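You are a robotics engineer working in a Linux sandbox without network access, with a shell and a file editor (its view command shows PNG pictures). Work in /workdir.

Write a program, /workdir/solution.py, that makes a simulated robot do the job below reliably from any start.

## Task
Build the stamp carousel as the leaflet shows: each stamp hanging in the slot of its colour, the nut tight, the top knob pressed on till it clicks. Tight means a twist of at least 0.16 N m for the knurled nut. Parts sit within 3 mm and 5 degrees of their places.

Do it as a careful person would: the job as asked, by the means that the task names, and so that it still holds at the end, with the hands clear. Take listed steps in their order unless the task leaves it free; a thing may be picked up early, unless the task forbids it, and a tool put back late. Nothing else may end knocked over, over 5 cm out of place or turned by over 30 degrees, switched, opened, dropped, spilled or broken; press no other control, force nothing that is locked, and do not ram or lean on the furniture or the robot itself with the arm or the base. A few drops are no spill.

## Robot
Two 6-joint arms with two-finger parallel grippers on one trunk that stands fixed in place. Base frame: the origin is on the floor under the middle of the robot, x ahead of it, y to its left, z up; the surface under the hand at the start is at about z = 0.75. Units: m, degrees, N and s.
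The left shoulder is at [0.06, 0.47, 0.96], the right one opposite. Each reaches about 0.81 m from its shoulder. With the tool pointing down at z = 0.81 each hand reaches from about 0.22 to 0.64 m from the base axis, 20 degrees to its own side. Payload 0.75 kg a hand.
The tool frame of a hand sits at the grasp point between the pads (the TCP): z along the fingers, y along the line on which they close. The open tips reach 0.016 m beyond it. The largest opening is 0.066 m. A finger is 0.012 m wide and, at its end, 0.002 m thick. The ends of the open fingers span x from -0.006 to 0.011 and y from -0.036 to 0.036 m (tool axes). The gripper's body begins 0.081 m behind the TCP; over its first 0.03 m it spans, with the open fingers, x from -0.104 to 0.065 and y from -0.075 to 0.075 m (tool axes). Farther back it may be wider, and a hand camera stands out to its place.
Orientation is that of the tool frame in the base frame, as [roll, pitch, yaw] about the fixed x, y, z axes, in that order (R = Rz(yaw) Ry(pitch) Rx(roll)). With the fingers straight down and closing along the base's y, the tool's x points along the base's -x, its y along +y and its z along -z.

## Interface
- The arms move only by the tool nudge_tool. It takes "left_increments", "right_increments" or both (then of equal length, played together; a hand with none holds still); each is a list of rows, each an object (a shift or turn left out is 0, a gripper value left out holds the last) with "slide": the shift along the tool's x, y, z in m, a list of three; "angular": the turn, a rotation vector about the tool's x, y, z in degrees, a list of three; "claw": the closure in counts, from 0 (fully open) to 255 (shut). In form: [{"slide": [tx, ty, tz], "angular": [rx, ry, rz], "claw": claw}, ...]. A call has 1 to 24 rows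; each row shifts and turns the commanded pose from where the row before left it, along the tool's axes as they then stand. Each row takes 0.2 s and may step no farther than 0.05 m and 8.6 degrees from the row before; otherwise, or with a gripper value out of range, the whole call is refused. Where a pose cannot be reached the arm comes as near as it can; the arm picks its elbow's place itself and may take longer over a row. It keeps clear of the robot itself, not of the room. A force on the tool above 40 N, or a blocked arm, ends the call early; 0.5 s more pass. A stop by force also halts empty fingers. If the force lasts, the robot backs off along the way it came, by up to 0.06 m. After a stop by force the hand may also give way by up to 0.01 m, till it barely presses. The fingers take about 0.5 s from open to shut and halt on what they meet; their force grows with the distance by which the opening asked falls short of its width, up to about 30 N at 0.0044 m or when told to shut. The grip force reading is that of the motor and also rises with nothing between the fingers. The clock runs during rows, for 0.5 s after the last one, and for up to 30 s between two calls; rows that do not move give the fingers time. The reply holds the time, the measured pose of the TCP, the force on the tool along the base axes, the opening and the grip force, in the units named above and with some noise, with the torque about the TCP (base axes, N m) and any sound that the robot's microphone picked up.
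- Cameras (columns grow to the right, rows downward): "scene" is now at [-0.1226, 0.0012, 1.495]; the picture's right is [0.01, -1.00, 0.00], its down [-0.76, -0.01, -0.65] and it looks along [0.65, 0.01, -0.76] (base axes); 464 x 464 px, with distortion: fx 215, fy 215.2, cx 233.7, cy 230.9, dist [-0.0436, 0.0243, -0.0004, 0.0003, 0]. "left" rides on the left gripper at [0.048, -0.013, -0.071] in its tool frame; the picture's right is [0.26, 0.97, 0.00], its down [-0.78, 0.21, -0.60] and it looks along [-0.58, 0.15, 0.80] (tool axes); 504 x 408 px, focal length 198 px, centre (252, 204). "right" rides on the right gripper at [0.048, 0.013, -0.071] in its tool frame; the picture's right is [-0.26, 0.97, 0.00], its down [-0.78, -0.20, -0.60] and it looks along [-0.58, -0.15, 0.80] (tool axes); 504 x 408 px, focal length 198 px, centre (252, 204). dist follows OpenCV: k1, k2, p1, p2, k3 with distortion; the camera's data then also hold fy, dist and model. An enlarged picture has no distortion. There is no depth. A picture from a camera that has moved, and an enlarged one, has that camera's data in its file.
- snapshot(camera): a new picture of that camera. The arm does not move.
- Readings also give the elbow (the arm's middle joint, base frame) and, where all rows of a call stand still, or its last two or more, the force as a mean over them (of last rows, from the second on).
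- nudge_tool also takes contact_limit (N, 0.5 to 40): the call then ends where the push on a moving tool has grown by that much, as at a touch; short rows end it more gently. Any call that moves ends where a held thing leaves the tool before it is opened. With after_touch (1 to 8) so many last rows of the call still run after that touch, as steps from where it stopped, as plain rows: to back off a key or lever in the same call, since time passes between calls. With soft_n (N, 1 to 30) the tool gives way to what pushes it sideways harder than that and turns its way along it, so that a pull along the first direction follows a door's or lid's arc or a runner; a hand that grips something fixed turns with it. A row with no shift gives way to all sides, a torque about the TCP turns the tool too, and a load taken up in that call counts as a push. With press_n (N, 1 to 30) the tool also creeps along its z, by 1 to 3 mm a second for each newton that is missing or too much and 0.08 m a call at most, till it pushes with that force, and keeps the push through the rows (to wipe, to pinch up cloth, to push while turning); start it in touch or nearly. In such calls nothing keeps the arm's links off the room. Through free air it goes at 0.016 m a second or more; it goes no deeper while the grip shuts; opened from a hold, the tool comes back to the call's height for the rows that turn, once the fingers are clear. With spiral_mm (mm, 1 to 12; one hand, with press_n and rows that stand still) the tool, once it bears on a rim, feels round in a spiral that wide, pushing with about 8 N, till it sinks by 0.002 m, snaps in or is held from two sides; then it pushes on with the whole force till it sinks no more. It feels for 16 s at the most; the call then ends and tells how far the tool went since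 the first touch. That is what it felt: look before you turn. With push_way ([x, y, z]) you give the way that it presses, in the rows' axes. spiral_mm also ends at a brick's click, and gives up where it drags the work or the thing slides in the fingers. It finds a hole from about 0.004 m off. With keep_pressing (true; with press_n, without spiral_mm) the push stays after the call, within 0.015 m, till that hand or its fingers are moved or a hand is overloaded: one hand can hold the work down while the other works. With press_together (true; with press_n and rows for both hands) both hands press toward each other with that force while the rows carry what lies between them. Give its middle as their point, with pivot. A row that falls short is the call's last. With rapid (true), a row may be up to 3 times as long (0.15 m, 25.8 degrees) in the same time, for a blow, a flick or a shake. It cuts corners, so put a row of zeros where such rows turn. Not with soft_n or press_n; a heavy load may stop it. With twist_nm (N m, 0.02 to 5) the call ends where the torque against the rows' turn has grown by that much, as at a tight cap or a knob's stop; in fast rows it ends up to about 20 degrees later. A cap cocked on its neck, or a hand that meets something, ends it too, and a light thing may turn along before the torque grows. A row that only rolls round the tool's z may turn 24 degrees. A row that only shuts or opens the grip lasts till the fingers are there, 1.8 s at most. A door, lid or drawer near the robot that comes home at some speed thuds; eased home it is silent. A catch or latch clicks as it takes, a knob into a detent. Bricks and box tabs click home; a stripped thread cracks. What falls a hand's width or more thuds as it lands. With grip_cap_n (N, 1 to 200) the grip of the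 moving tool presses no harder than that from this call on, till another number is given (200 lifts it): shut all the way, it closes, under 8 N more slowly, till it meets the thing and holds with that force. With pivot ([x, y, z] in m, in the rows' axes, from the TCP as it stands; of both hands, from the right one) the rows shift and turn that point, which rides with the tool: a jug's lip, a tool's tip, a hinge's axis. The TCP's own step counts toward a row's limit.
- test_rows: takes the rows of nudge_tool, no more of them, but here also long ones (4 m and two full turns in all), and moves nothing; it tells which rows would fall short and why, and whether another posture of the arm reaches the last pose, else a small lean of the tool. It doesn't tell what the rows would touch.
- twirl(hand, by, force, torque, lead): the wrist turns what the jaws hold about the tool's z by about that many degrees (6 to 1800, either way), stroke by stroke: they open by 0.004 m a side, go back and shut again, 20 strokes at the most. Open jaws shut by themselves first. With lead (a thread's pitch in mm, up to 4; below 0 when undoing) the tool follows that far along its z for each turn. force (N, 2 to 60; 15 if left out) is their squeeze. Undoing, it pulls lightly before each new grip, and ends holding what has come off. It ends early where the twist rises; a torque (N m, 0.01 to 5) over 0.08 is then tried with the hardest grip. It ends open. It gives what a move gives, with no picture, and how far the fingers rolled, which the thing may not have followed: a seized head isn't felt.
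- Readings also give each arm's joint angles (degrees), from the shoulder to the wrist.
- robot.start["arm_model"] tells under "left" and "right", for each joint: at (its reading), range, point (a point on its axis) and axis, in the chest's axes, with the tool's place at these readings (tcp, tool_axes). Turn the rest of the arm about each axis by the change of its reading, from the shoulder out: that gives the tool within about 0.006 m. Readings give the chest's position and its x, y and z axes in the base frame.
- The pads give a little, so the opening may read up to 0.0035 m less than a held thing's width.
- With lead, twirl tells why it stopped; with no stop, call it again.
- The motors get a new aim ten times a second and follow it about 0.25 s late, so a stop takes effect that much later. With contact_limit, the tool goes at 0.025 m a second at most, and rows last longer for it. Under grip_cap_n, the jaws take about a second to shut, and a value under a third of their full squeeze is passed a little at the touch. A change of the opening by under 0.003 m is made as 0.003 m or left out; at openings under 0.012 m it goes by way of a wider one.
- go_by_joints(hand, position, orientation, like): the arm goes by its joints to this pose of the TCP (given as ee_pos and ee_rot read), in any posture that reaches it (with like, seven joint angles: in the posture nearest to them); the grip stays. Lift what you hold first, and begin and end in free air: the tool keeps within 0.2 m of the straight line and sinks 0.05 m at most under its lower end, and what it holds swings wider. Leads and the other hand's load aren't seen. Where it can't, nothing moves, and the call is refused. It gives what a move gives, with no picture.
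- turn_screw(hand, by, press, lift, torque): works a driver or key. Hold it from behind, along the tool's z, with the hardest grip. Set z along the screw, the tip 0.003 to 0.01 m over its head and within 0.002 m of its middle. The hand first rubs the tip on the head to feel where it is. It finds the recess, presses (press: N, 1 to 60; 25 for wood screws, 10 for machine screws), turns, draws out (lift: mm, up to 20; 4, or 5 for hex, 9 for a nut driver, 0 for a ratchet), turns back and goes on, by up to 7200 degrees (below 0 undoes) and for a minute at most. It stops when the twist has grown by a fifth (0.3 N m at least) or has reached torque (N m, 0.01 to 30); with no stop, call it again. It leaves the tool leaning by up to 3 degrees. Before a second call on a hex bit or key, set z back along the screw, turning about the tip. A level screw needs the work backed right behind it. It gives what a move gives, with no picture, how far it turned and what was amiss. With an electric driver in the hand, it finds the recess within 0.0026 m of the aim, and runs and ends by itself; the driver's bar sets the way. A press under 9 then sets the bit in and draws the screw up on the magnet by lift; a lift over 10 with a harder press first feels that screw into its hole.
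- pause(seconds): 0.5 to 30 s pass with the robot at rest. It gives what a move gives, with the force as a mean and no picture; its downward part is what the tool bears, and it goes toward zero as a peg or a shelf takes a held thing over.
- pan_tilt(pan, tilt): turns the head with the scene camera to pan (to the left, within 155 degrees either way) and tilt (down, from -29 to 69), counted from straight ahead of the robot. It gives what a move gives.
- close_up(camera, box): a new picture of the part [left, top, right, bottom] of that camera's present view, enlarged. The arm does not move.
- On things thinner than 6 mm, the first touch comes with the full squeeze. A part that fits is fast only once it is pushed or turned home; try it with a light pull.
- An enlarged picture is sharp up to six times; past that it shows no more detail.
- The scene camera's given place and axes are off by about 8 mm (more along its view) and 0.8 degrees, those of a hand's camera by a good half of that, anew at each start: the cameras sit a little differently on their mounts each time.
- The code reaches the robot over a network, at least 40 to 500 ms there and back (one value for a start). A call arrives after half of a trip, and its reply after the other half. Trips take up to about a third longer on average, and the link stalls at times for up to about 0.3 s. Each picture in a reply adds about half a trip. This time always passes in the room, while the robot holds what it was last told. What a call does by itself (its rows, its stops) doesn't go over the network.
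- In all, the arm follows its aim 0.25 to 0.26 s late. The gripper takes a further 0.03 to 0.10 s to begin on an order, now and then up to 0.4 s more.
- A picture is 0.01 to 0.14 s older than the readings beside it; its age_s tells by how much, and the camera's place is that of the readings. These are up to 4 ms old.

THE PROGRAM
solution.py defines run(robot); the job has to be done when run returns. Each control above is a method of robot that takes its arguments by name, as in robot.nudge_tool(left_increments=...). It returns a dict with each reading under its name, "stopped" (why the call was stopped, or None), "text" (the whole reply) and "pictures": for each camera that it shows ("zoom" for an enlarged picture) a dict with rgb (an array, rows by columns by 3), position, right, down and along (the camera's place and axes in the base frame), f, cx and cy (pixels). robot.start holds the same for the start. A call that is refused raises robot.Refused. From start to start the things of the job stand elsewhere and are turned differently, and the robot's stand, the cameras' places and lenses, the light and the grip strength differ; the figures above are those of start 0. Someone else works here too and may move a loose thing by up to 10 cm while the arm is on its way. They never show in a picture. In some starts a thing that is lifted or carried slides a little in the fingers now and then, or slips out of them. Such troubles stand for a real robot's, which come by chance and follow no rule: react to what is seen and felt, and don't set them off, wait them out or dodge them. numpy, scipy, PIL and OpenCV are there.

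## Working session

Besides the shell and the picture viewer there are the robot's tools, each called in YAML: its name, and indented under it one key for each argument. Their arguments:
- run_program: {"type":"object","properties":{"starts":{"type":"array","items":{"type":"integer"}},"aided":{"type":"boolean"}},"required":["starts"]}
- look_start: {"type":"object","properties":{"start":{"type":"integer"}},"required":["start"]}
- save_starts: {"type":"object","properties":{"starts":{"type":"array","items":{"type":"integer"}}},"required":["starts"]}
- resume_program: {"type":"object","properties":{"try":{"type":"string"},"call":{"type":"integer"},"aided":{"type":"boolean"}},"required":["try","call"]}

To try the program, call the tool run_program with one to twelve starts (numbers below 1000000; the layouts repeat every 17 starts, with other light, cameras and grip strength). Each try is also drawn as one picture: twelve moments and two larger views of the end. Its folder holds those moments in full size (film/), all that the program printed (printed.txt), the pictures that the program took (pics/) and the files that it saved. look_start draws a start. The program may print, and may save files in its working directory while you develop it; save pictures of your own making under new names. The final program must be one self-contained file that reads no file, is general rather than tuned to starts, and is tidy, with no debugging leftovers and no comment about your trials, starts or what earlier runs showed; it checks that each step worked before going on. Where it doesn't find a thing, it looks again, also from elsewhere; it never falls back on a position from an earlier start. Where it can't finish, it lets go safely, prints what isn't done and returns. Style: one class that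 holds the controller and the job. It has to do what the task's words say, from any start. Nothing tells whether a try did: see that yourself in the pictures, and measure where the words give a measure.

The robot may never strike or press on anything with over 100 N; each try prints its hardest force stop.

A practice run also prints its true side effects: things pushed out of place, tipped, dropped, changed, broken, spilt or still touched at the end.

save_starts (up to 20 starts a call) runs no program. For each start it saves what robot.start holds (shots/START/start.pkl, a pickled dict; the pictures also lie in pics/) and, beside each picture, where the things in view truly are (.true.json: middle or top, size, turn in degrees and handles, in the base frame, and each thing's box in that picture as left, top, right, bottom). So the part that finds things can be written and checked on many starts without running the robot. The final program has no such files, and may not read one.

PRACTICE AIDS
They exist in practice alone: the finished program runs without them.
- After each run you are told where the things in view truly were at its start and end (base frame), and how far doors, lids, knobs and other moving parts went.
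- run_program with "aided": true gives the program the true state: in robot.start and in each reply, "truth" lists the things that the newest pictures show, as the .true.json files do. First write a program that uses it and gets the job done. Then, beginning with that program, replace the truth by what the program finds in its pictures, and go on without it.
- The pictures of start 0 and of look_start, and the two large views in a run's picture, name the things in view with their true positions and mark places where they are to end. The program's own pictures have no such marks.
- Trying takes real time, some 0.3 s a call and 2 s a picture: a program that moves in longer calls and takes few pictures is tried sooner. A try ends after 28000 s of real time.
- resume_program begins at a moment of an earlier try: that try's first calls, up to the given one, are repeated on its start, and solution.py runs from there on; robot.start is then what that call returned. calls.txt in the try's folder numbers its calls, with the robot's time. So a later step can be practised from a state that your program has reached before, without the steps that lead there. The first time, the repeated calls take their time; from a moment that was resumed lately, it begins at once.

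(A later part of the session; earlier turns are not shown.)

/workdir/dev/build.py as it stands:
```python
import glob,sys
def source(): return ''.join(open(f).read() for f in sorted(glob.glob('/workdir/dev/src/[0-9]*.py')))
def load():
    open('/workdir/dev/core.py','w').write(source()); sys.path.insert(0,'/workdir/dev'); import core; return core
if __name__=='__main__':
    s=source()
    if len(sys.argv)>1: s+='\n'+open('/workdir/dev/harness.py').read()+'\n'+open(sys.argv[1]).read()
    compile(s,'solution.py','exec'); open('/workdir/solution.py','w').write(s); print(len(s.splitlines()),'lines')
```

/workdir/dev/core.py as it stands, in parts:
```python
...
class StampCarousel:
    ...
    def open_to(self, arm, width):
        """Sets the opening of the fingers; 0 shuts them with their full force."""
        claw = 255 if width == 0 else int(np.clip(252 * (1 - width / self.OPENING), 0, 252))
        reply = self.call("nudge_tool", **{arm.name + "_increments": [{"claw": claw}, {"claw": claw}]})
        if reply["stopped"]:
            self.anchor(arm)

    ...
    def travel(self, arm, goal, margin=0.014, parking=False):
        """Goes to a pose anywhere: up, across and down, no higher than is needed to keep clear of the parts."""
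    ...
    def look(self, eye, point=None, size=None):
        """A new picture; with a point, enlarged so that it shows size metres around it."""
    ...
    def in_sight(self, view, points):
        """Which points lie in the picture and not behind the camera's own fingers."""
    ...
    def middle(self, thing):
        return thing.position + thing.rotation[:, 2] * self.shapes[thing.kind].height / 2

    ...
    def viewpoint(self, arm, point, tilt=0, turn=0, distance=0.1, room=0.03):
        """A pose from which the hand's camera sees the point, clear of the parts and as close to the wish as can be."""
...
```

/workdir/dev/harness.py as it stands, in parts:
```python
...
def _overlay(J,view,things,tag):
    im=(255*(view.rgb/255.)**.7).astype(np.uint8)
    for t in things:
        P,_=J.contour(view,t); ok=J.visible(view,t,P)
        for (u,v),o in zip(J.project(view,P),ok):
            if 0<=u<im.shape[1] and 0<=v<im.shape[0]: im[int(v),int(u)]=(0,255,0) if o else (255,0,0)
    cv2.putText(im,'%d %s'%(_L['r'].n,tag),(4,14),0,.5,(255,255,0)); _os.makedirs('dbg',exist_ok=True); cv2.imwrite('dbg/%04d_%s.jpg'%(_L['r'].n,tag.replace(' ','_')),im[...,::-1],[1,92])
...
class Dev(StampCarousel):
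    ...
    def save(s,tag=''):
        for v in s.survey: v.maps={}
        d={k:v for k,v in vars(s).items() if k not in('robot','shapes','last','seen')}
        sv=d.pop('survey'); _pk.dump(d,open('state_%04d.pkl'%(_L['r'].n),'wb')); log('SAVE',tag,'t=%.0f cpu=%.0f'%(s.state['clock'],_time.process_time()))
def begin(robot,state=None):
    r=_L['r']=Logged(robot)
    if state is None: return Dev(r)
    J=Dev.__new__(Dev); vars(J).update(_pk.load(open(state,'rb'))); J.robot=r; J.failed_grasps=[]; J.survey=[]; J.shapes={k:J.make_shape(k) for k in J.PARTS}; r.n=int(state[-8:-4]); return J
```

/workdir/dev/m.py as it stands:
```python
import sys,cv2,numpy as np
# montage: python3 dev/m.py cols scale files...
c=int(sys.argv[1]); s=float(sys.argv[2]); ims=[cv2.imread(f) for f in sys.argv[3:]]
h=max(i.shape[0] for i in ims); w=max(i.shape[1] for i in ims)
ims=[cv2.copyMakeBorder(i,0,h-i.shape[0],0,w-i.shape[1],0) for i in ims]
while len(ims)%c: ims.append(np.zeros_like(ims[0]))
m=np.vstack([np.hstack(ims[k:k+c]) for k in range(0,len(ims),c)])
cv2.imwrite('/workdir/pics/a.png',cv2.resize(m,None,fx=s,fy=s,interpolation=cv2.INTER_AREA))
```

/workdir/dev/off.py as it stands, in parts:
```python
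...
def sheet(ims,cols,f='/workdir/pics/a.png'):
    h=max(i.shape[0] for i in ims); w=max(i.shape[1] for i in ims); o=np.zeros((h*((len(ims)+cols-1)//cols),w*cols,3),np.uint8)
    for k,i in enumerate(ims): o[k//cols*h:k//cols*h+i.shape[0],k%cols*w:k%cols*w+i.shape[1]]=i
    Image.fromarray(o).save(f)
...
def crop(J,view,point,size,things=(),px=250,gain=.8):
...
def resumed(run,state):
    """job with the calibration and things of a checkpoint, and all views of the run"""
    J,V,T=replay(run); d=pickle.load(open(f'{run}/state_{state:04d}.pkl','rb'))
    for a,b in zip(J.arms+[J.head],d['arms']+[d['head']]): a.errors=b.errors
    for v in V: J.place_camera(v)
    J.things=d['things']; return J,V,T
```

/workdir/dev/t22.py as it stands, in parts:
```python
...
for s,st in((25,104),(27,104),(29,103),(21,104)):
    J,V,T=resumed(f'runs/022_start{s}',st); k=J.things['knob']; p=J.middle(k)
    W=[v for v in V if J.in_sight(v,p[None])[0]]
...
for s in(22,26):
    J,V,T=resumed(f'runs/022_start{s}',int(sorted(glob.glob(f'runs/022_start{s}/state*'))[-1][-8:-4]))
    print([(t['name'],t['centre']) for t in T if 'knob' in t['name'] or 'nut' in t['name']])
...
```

View /workdir/pics/a.png

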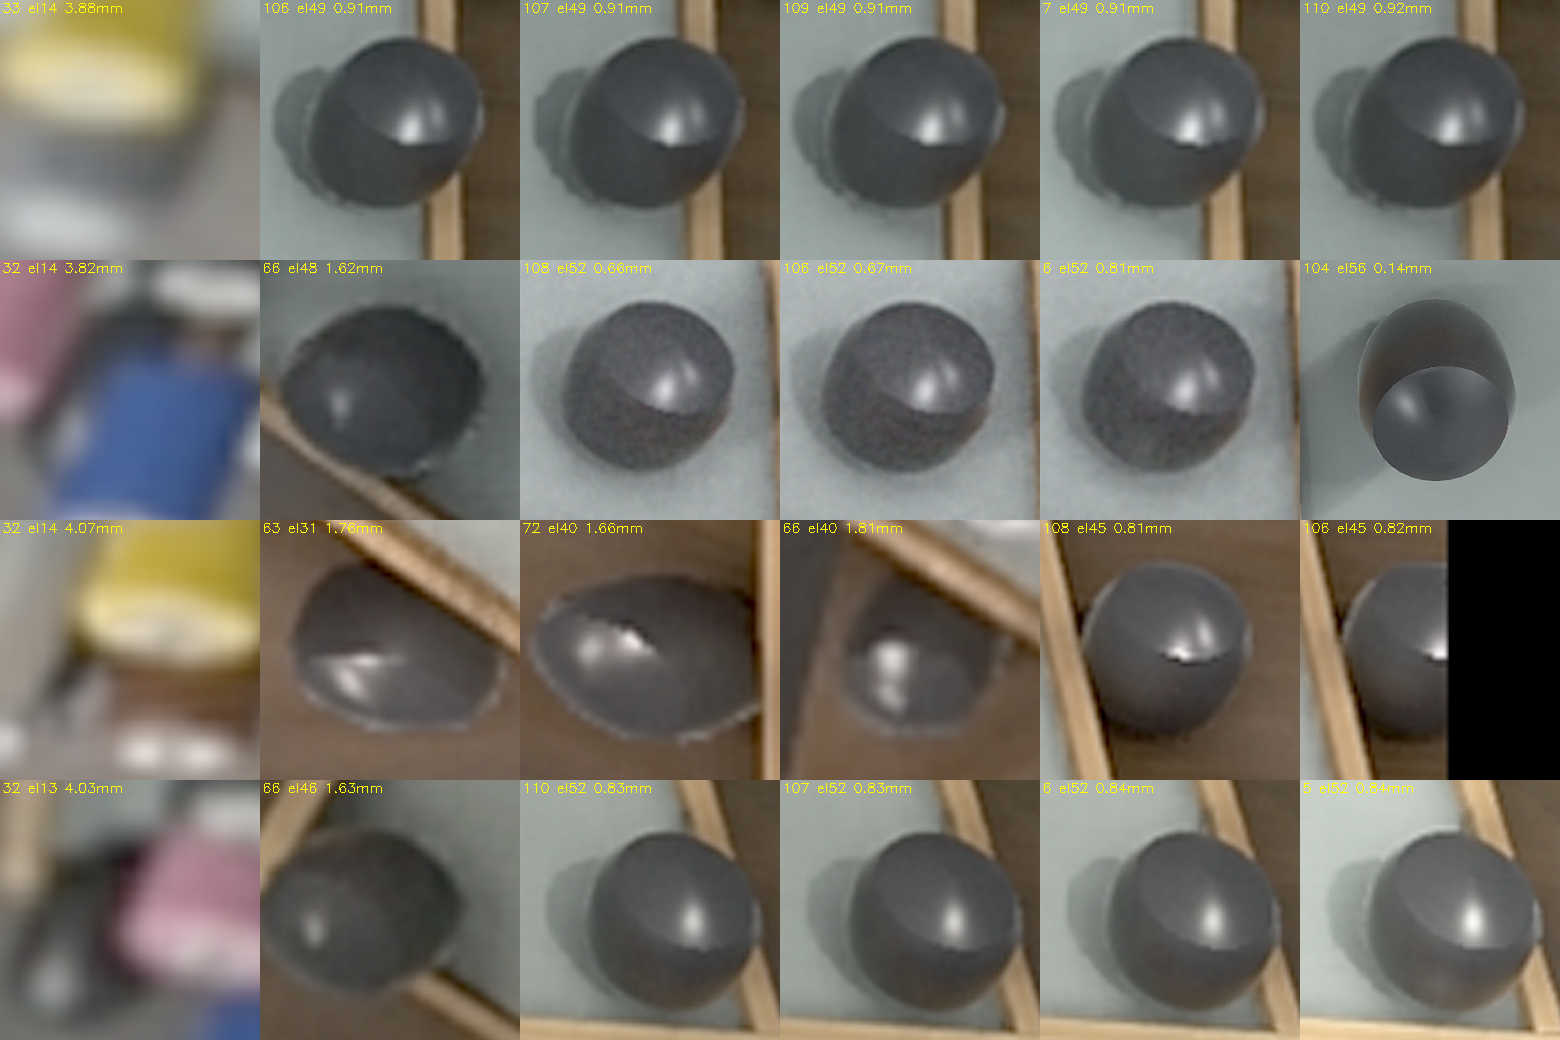

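View /workdir/pics/b.png

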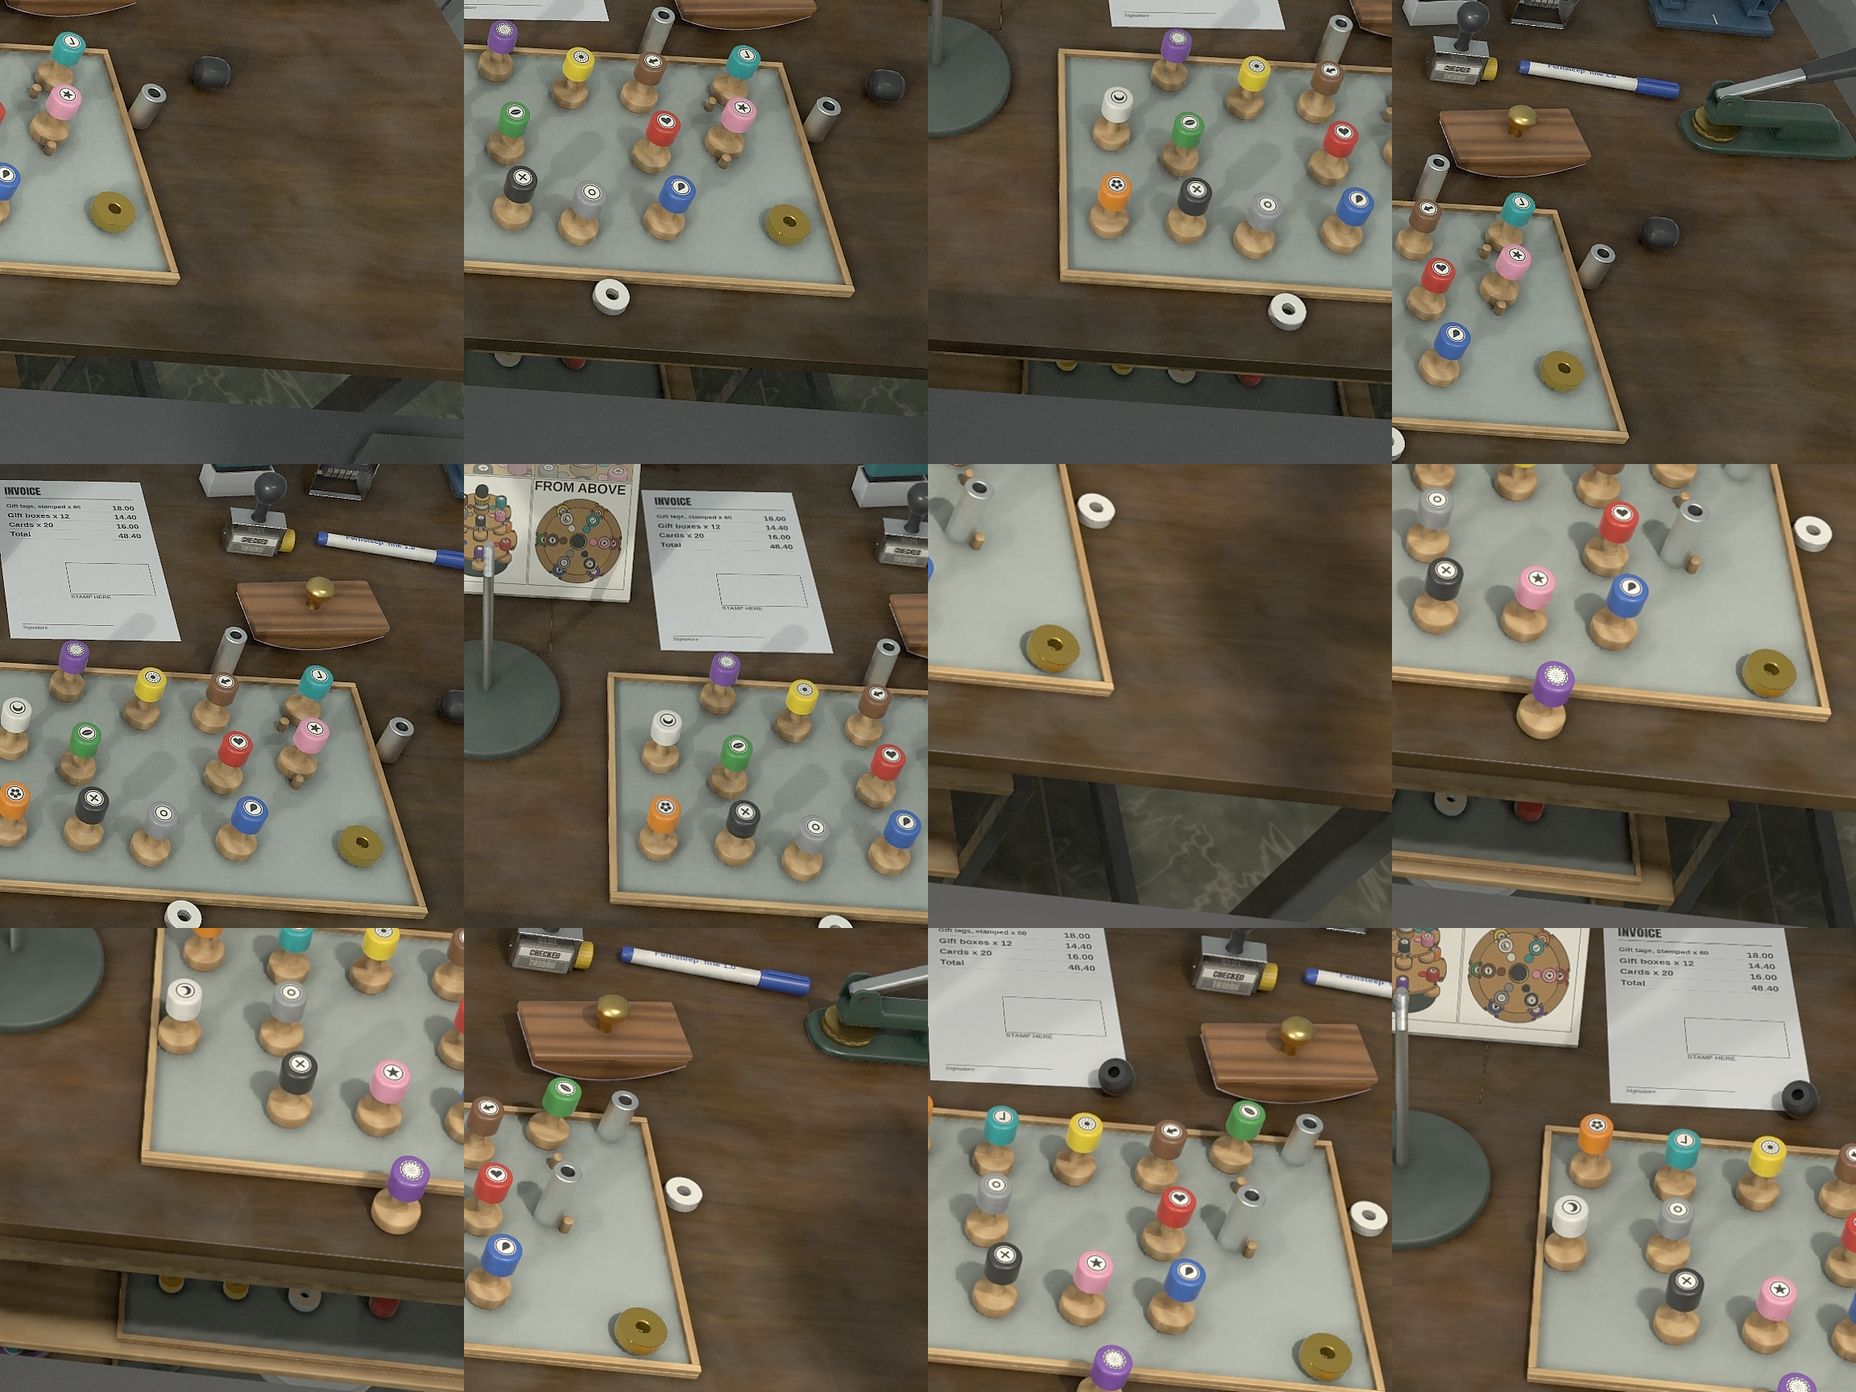

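```bash
cd /workdir; cat > dev/t23.py <<'E'
from off import *
def ray(J,v,u,z):
    d=v.rotation@np.r_[(np.array(u)-v.centre)/v.f,1]; return v.position+d*(z-v.position[2])/d[2]
for s,k,u in((22,0,(210,73)),(26,4,(1116-928,1077-928))):
    st=int(sorted(glob.glob(f'runs/022_start{s}/state*'))[-1][-8:-4])
    J,V,T=resumed(f'runs/022_start{s}',st)
    W=[v for v in V if v.eye is J.head][-6:]; print(s,st,ray(J,W[k],u,.762))
J,V,T=resumed('runs/022_start21',104); ims=[]
for v in V:
    p=np.array([.47,-.21,.77])
    if J.in_sight(v,p[None])[0] and np.linalg.norm(p-v.position)/v.f<.0018:
        im=crop(J,v,p,.09,[],260,.7); cv2.putText(im,'%d'%v.n,(2,12),0,.5,(255,255,0)); ims.append(im)
print(len(ims)); sheet(ims[:2]+ims[-16:],6)
E
OMP_NUM_THREADS=1 python3 dev/t23.py; cat runs/022_start21/log.txt | cut -c1-200 | tail -22; sed -n 76,125p runs/022_start21/calls.txt | cut -c1-110
```

```text
22 103 [ 0.49 -0.47  0.76]
26 99 [ 0.61 -0.18  0.76]
28
78 SAVE cal t=108 cpu=14
84 inspect long sleeve [ 454.4 -270.8  780. ] q0.72 m0.68 [ 454.9 -270.6  779.7] 754.7 axis [  0.  -0. 100.]
89 inspect short sleeve [ 533.1 -265.9  773. ] q0.86 m0.84 [ 533.7 -266.1  772.8] 754.7 axis [  0.  -0. 100.]
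94 inspect washer [572.7 -69.3 754.2] q0.85 m0.80 [572.6 -69.2 753.9] 749.5 axis [ -0.  -0. 100.]
99 inspect nut [ 503.7 -353.3  757. ] q0.85 m0.82 [ 503.7 -352.3  758.5] 751.8 axis [  0.8 -31.4  94.9]
104 inspect knob [ 371.8 -325.6  760.8] q0.63 m0.62 [ 372.  -320.7  766.3] 776.4 axis [ 28.4  17.5 -94.3]
104 {'large disc': ('desk', array([496.2, 477.9, 755. ]), array([0., 0., 1.]), np.float32(0.29)), 'small disc': ('desk', array([482.7, 312.1, 755. ]), array([ 0., -0.,  1.]), np.float32(0.42)), 'long 
104 SAVE small t=175 cpu=25
76 101.8 s close_up
77 107.5 s nudge_tool
78 108.5 s nudge_tool
79 117.8 s nudge_tool
80 123.3 s nudge_tool
81 124.2 s nudge_tool
82 124.4 s close_up
83 128.2 s nudge_tool
84 128.4 s close_up
85 131.7 s nudge_tool
86 135.7 s nudge_tool
87 135.8 s close_up
88 139.3 s nudge_tool
89 139.4 s close_up
90 142.4 s nudge_tool
91 146.6 s nudge_tool
92 146.8 s close_up
93 150.6 s nudge_tool
94 150.8 s close_up
95 154.2 s nudge_tool
96 158.8 s nudge_tool
97 159.0 s close_up
98 162.8 s nudge_tool
99 163.0 s close_up
100 166.4 s nudge_tool
101 170.6 s nudge_tool
102 170.8 s close_up
103 174.6 s nudge_tool
104 174.8 s close_up
105 180.3 s nudge_tool
106 180.5 s close_up
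107 180.8 s close_up
108 181.0 s close_up
109 181.3 s close_up
110 181.6 s close_up
111 181.9 s close_up
112 185.7 s nudge_tool
113 185.9 s close_up
114 188.5 s nudge_tool
115 188.7 s close_up
116 191.9 s nudge_tool
117 192.0 s close_up
118 194.8 s nudge_tool
119 195.0 s close_up
120 197.8 s nudge_tool
121 198.0 s close_up
122 200.0 s nudge_tool
123 200.2 s close_up
```

View /workdir/pics/a.png

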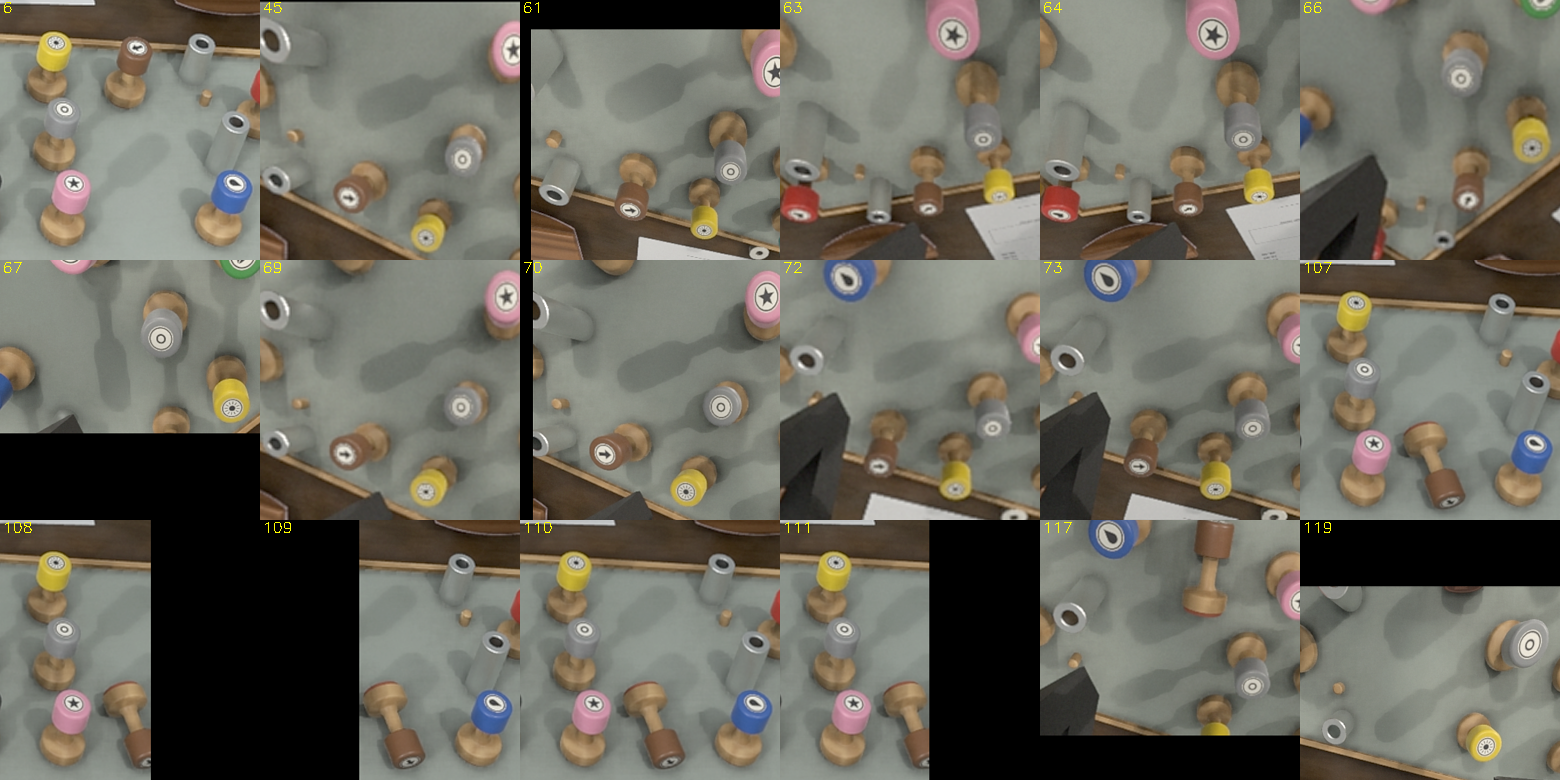

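```bash
cd /workdir; cat > dev/e8.py <<'E'
def run(robot):
    s=int(_os.getcwd().split('start')[-1])
    J=begin(robot,sorted(_glob.glob(f'/workdir/runs/022_start{s}/state*'))[-1])
    p={22:np.array([.49,-.47,.762]),26:np.array([.61,-.18,.762])}.get(s); p=J.middle(J.things['knob']) if p is None else p
    arm=J.right; J.open_to(arm,.066)
    for tilt,turn in((0,0),(0,60),(0,-60),(25,0),(45,0),(-25,0),(35,40),(35,-40)):
        J.travel(arm,J.viewpoint(arm,p,tilt,turn,.07,.02)); _overlay(J,J.look(arm,p,.03),[],'knob')
    J.save('end')
E
python3 dev/build.py dev/e8.py
```

```text
1610 lines
```

resume_program:
  try: "022_start27"
  call: 104

```text
start 27: the program ran to its end; ended at 206 s after 18 calls; force stops 0; side effects: none; picture: runs/023_start27/film.png
truly, at the start (base frame, m): carousel foot middle [0.449, 0.148, 0.839], turned -63.0 degrees; short sleeve middle [0.54, -0.232, 0.773], turned -153.0 degrees; large slotted disc middle [0.43, 0.509, 0.764], turned -89.0 degrees; knob stamp middle [0.452, -0.154, 0.781], turned -90.0 degrees; knob stamp middle [0.368, 0.029, 0.781], turned -53.0 degrees; knob stamp middle [0.51, -0.099, 0.781], turned -16.0 degrees; knob stamp middle [0.438, -0.047, 0.781], turned -6.0 degrees; knob stamp middle [0.394, -0.154, 0.781], turned 58.0 degrees; knob stamp middle [0.511, 0.013, 0.781], turned 95.0 degrees; long sleeve middle [0.487, -0.24, 0.78], turned 128.0 degrees; small slotted disc middle [0.432, 0.342, 0.764], turned -89.0 degrees; knob stamp middle [0.367, -0.098, 0.781], turned 23.0 degrees; knob stamp middle [0.511, -0.043, 0.781], turned -53.0 degrees; knob stamp middle [0.433, 0.028, 0.781], turned -21.0 degrees; knob stamp middle [0.51, -0.155, 0.781], turned 21.0 degrees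; knob stamp middle [0.452, -0.098, 0.781], turned 58.0 degrees
truly, at the end (base frame, m): carousel foot middle [0.449, 0.148, 0.839], turned -63.0 degrees; short sleeve middle [0.54, -0.232, 0.773], turned -153.0 degrees; large slotted disc middle [0.43, 0.509, 0.764], turned -89.0 degrees; knob stamp middle [0.452, -0.154, 0.781], turned -90.0 degrees; knob stamp middle [0.368, 0.029, 0.781], turned -53.0 degrees; knob stamp middle [0.51, -0.099, 0.781], turned -16.0 degrees; knob stamp middle [0.438, -0.047, 0.781], turned -6.0 degrees; knob stamp middle [0.394, -0.154, 0.781], turned 58.0 degrees; knob stamp middle [0.511, 0.013, 0.781], turned 95.0 degrees; long sleeve middle [0.487, -0.24, 0.78], turned 128.0 degrees; small slotted disc middle [0.432, 0.342, 0.764], turned -89.0 degrees; knob stamp middle [0.367, -0.098, 0.781], turned 23.0 degrees; knob stamp middle [0.511, -0.043, 0.781], turned -53.0 degrees; knob stamp middle [0.433, 0.028, 0.781], turned -21.0 degrees; knob stamp middle [0.51, -0.155, 0.781], turned 21.0 degrees; knob stamp middle [0.452, -0.098, 0.781], turned 58.0 degrees
```

resume_program:
  try: "022_start22"
  call: 103

```text
start 22: the program ran to its end; ended at 196 s after 19 calls; force stops 0; side effects: none; picture: runs/024_start22/film.png
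truly, at the start (base frame, m): carousel foot middle [0.479, 0.04, 0.839], turned 94.0 degrees; short sleeve middle [0.445, -0.401, 0.768], turned 49.0 degrees; large slotted disc middle [0.426, 0.413, 0.764], turned -99.0 degrees; knob stamp middle [0.405, -0.263, 0.781], turned -90.0 degrees; knob stamp middle [0.347, -0.095, 0.781], turned -53.0 degrees; knob stamp middle [0.463, -0.207, 0.781], turned -16.0 degrees; knob stamp middle [0.405, -0.151, 0.781], turned 21.0 degrees; knob stamp middle [0.347, -0.263, 0.781], turned 58.0 degrees; knob stamp middle [0.487, -0.149, 0.781], turned -95.0 degrees; long sleeve middle [0.519, -0.283, 0.775], turned 165.0 degrees; small slotted disc middle [0.398, 0.248, 0.764], turned -99.0 degrees; knob stamp middle [0.422, -0.323, 0.781], turned -114.0 degrees; knob stamp middle [0.475, -0.338, 0.781], turned -43.0 degrees; knob stamp middle [0.425, -0.1, 0.781], turned -30.0 degrees; knob stamp middle [0.463, -0.263, 0.781], turned 21.0 degrees; knob stamp middle [0.338, -0.199, 0.781], turned -98.0 degrees
truly, at the end (base frame, m): carousel foot middle [0.479, 0.04, 0.839], turned 94.0 degrees; short sleeve middle [0.445, -0.401, 0.768], turned 49.0 degrees; large slotted disc middle [0.426, 0.413, 0.764], turned -99.0 degrees; knob stamp middle [0.405, -0.263, 0.781], turned -90.0 degrees; knob stamp middle [0.347, -0.095, 0.781], turned -53.0 degrees; knob stamp middle [0.463, -0.207, 0.781], turned -16.0 degrees; knob stamp middle [0.405, -0.151, 0.781], turned 21.0 degrees; knob stamp middle [0.347, -0.263, 0.781], turned 58.0 degrees; knob stamp middle [0.487, -0.149, 0.781], turned -95.0 degrees; long sleeve middle [0.519, -0.283, 0.775], turned 165.0 degrees; small slotted disc middle [0.398, 0.248, 0.764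], turned -99.0 degrees; knob stamp middle [0.422, -0.323, 0.781], turned -114.0 degrees; knob stamp middle [0.475, -0.338, 0.781], turned -43.0 degrees; knob stamp middle [0.425, -0.1, 0.781], turned -30.0 degrees; knob stamp middle [0.463, -0.263, 0.781], turned 21.0 degrees; knob stamp middle [0.338, -0.199, 0.781], turned -98.0 degrees
```

resume_program:
  try: "022_start26"
  call: 99

```text
start 26: the program ran to its end; ended at 184 s after 17 calls; force stops 0; side effects: none; picture: runs/025_start26/film.png
truly, at the start (base frame, m): carousel foot middle [0.504, 0.086, 0.839], turned -106.0 degrees; short sleeve middle [0.545, -0.313, 0.773], turned -34.0 degrees; large slotted disc middle [0.444, 0.447, 0.764], turned -163.0 degrees; knob stamp middle [0.455, -0.213, 0.781], turned -90.0 degrees; knob stamp middle [0.52, -0.043, 0.781], turned 22.0 degrees; knob stamp middle [0.513, -0.157, 0.781], turned -16.0 degrees; knob stamp middle [0.537, -0.267, 0.781], turned -44.0 degrees; knob stamp middle [0.397, -0.213, 0.781], turned 58.0 degrees; knob stamp middle [0.331, -0.165, 0.776], turned 157.0 degrees; long sleeve middle [0.464, -0.26, 0.78], turned -151.0 degrees; small slotted disc middle [0.43, 0.278, 0.764], turned -89.0 degrees; knob stamp middle [0.397, -0.157, 0.781], turned -90.0 degrees; knob stamp middle [0.513, -0.101, 0.781], turned -53.0 degrees; knob stamp middle [0.447, -0.029, 0.781], turned 82.0 degrees; knob stamp middle [0.513, -0.213, 0.781], turned 21.0 degrees; knob stamp middle [0.453, -0.096, 0.781], turned 0.0 degrees
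truly, at the end (base frame, m): carousel foot middle [0.504, 0.086, 0.839], turned -106.0 degrees; short sleeve middle [0.545, -0.313, 0.773], turned -34.0 degrees; large slotted disc middle [0.444, 0.447, 0.764], turned -163.0 degrees; knob stamp middle [0.455, -0.213, 0.781], turned -90.0 degrees; knob stamp middle [0.52, -0.043, 0.781], turned 22.0 degrees; knob stamp middle [0.513, -0.157, 0.781], turned -16.0 degrees; knob stamp middle [0.537, -0.267, 0.781], turned -44.0 degrees; knob stamp middle [0.397, -0.213, 0.781], turned 58.0 degrees; knob stamp middle [0.331, -0.165, 0.776], turned 157.0 degrees; long sleeve middle [0.464, -0.26, 0.78], turned -151.0 degrees; small slotted disc middle [0.43, 0.278, 0.764], turned -89.0 degrees; knob stamp middle [0.397, -0.157, 0.781], turned -90.0 degrees; knob stamp middle [0.513, -0.101, 0.781], turned -53.0 degrees; knob stamp middle [0.447, -0.029, 0.781], turned 82.0 degrees; knob stamp middle [0.513, -0.213, 0.781], turned 21.0 degrees; knob stamp middle [0.453, -0.096, 0.781], turned 0.0 degrees
```

```bash
cd /workdir; python3 dev/m.py 6 0.6 runs/023_start27/dbg/*.jpg runs/024_start22/dbg/*.jpg runs/025_start26/dbg/*.jpg
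```

```text
(no output)
```

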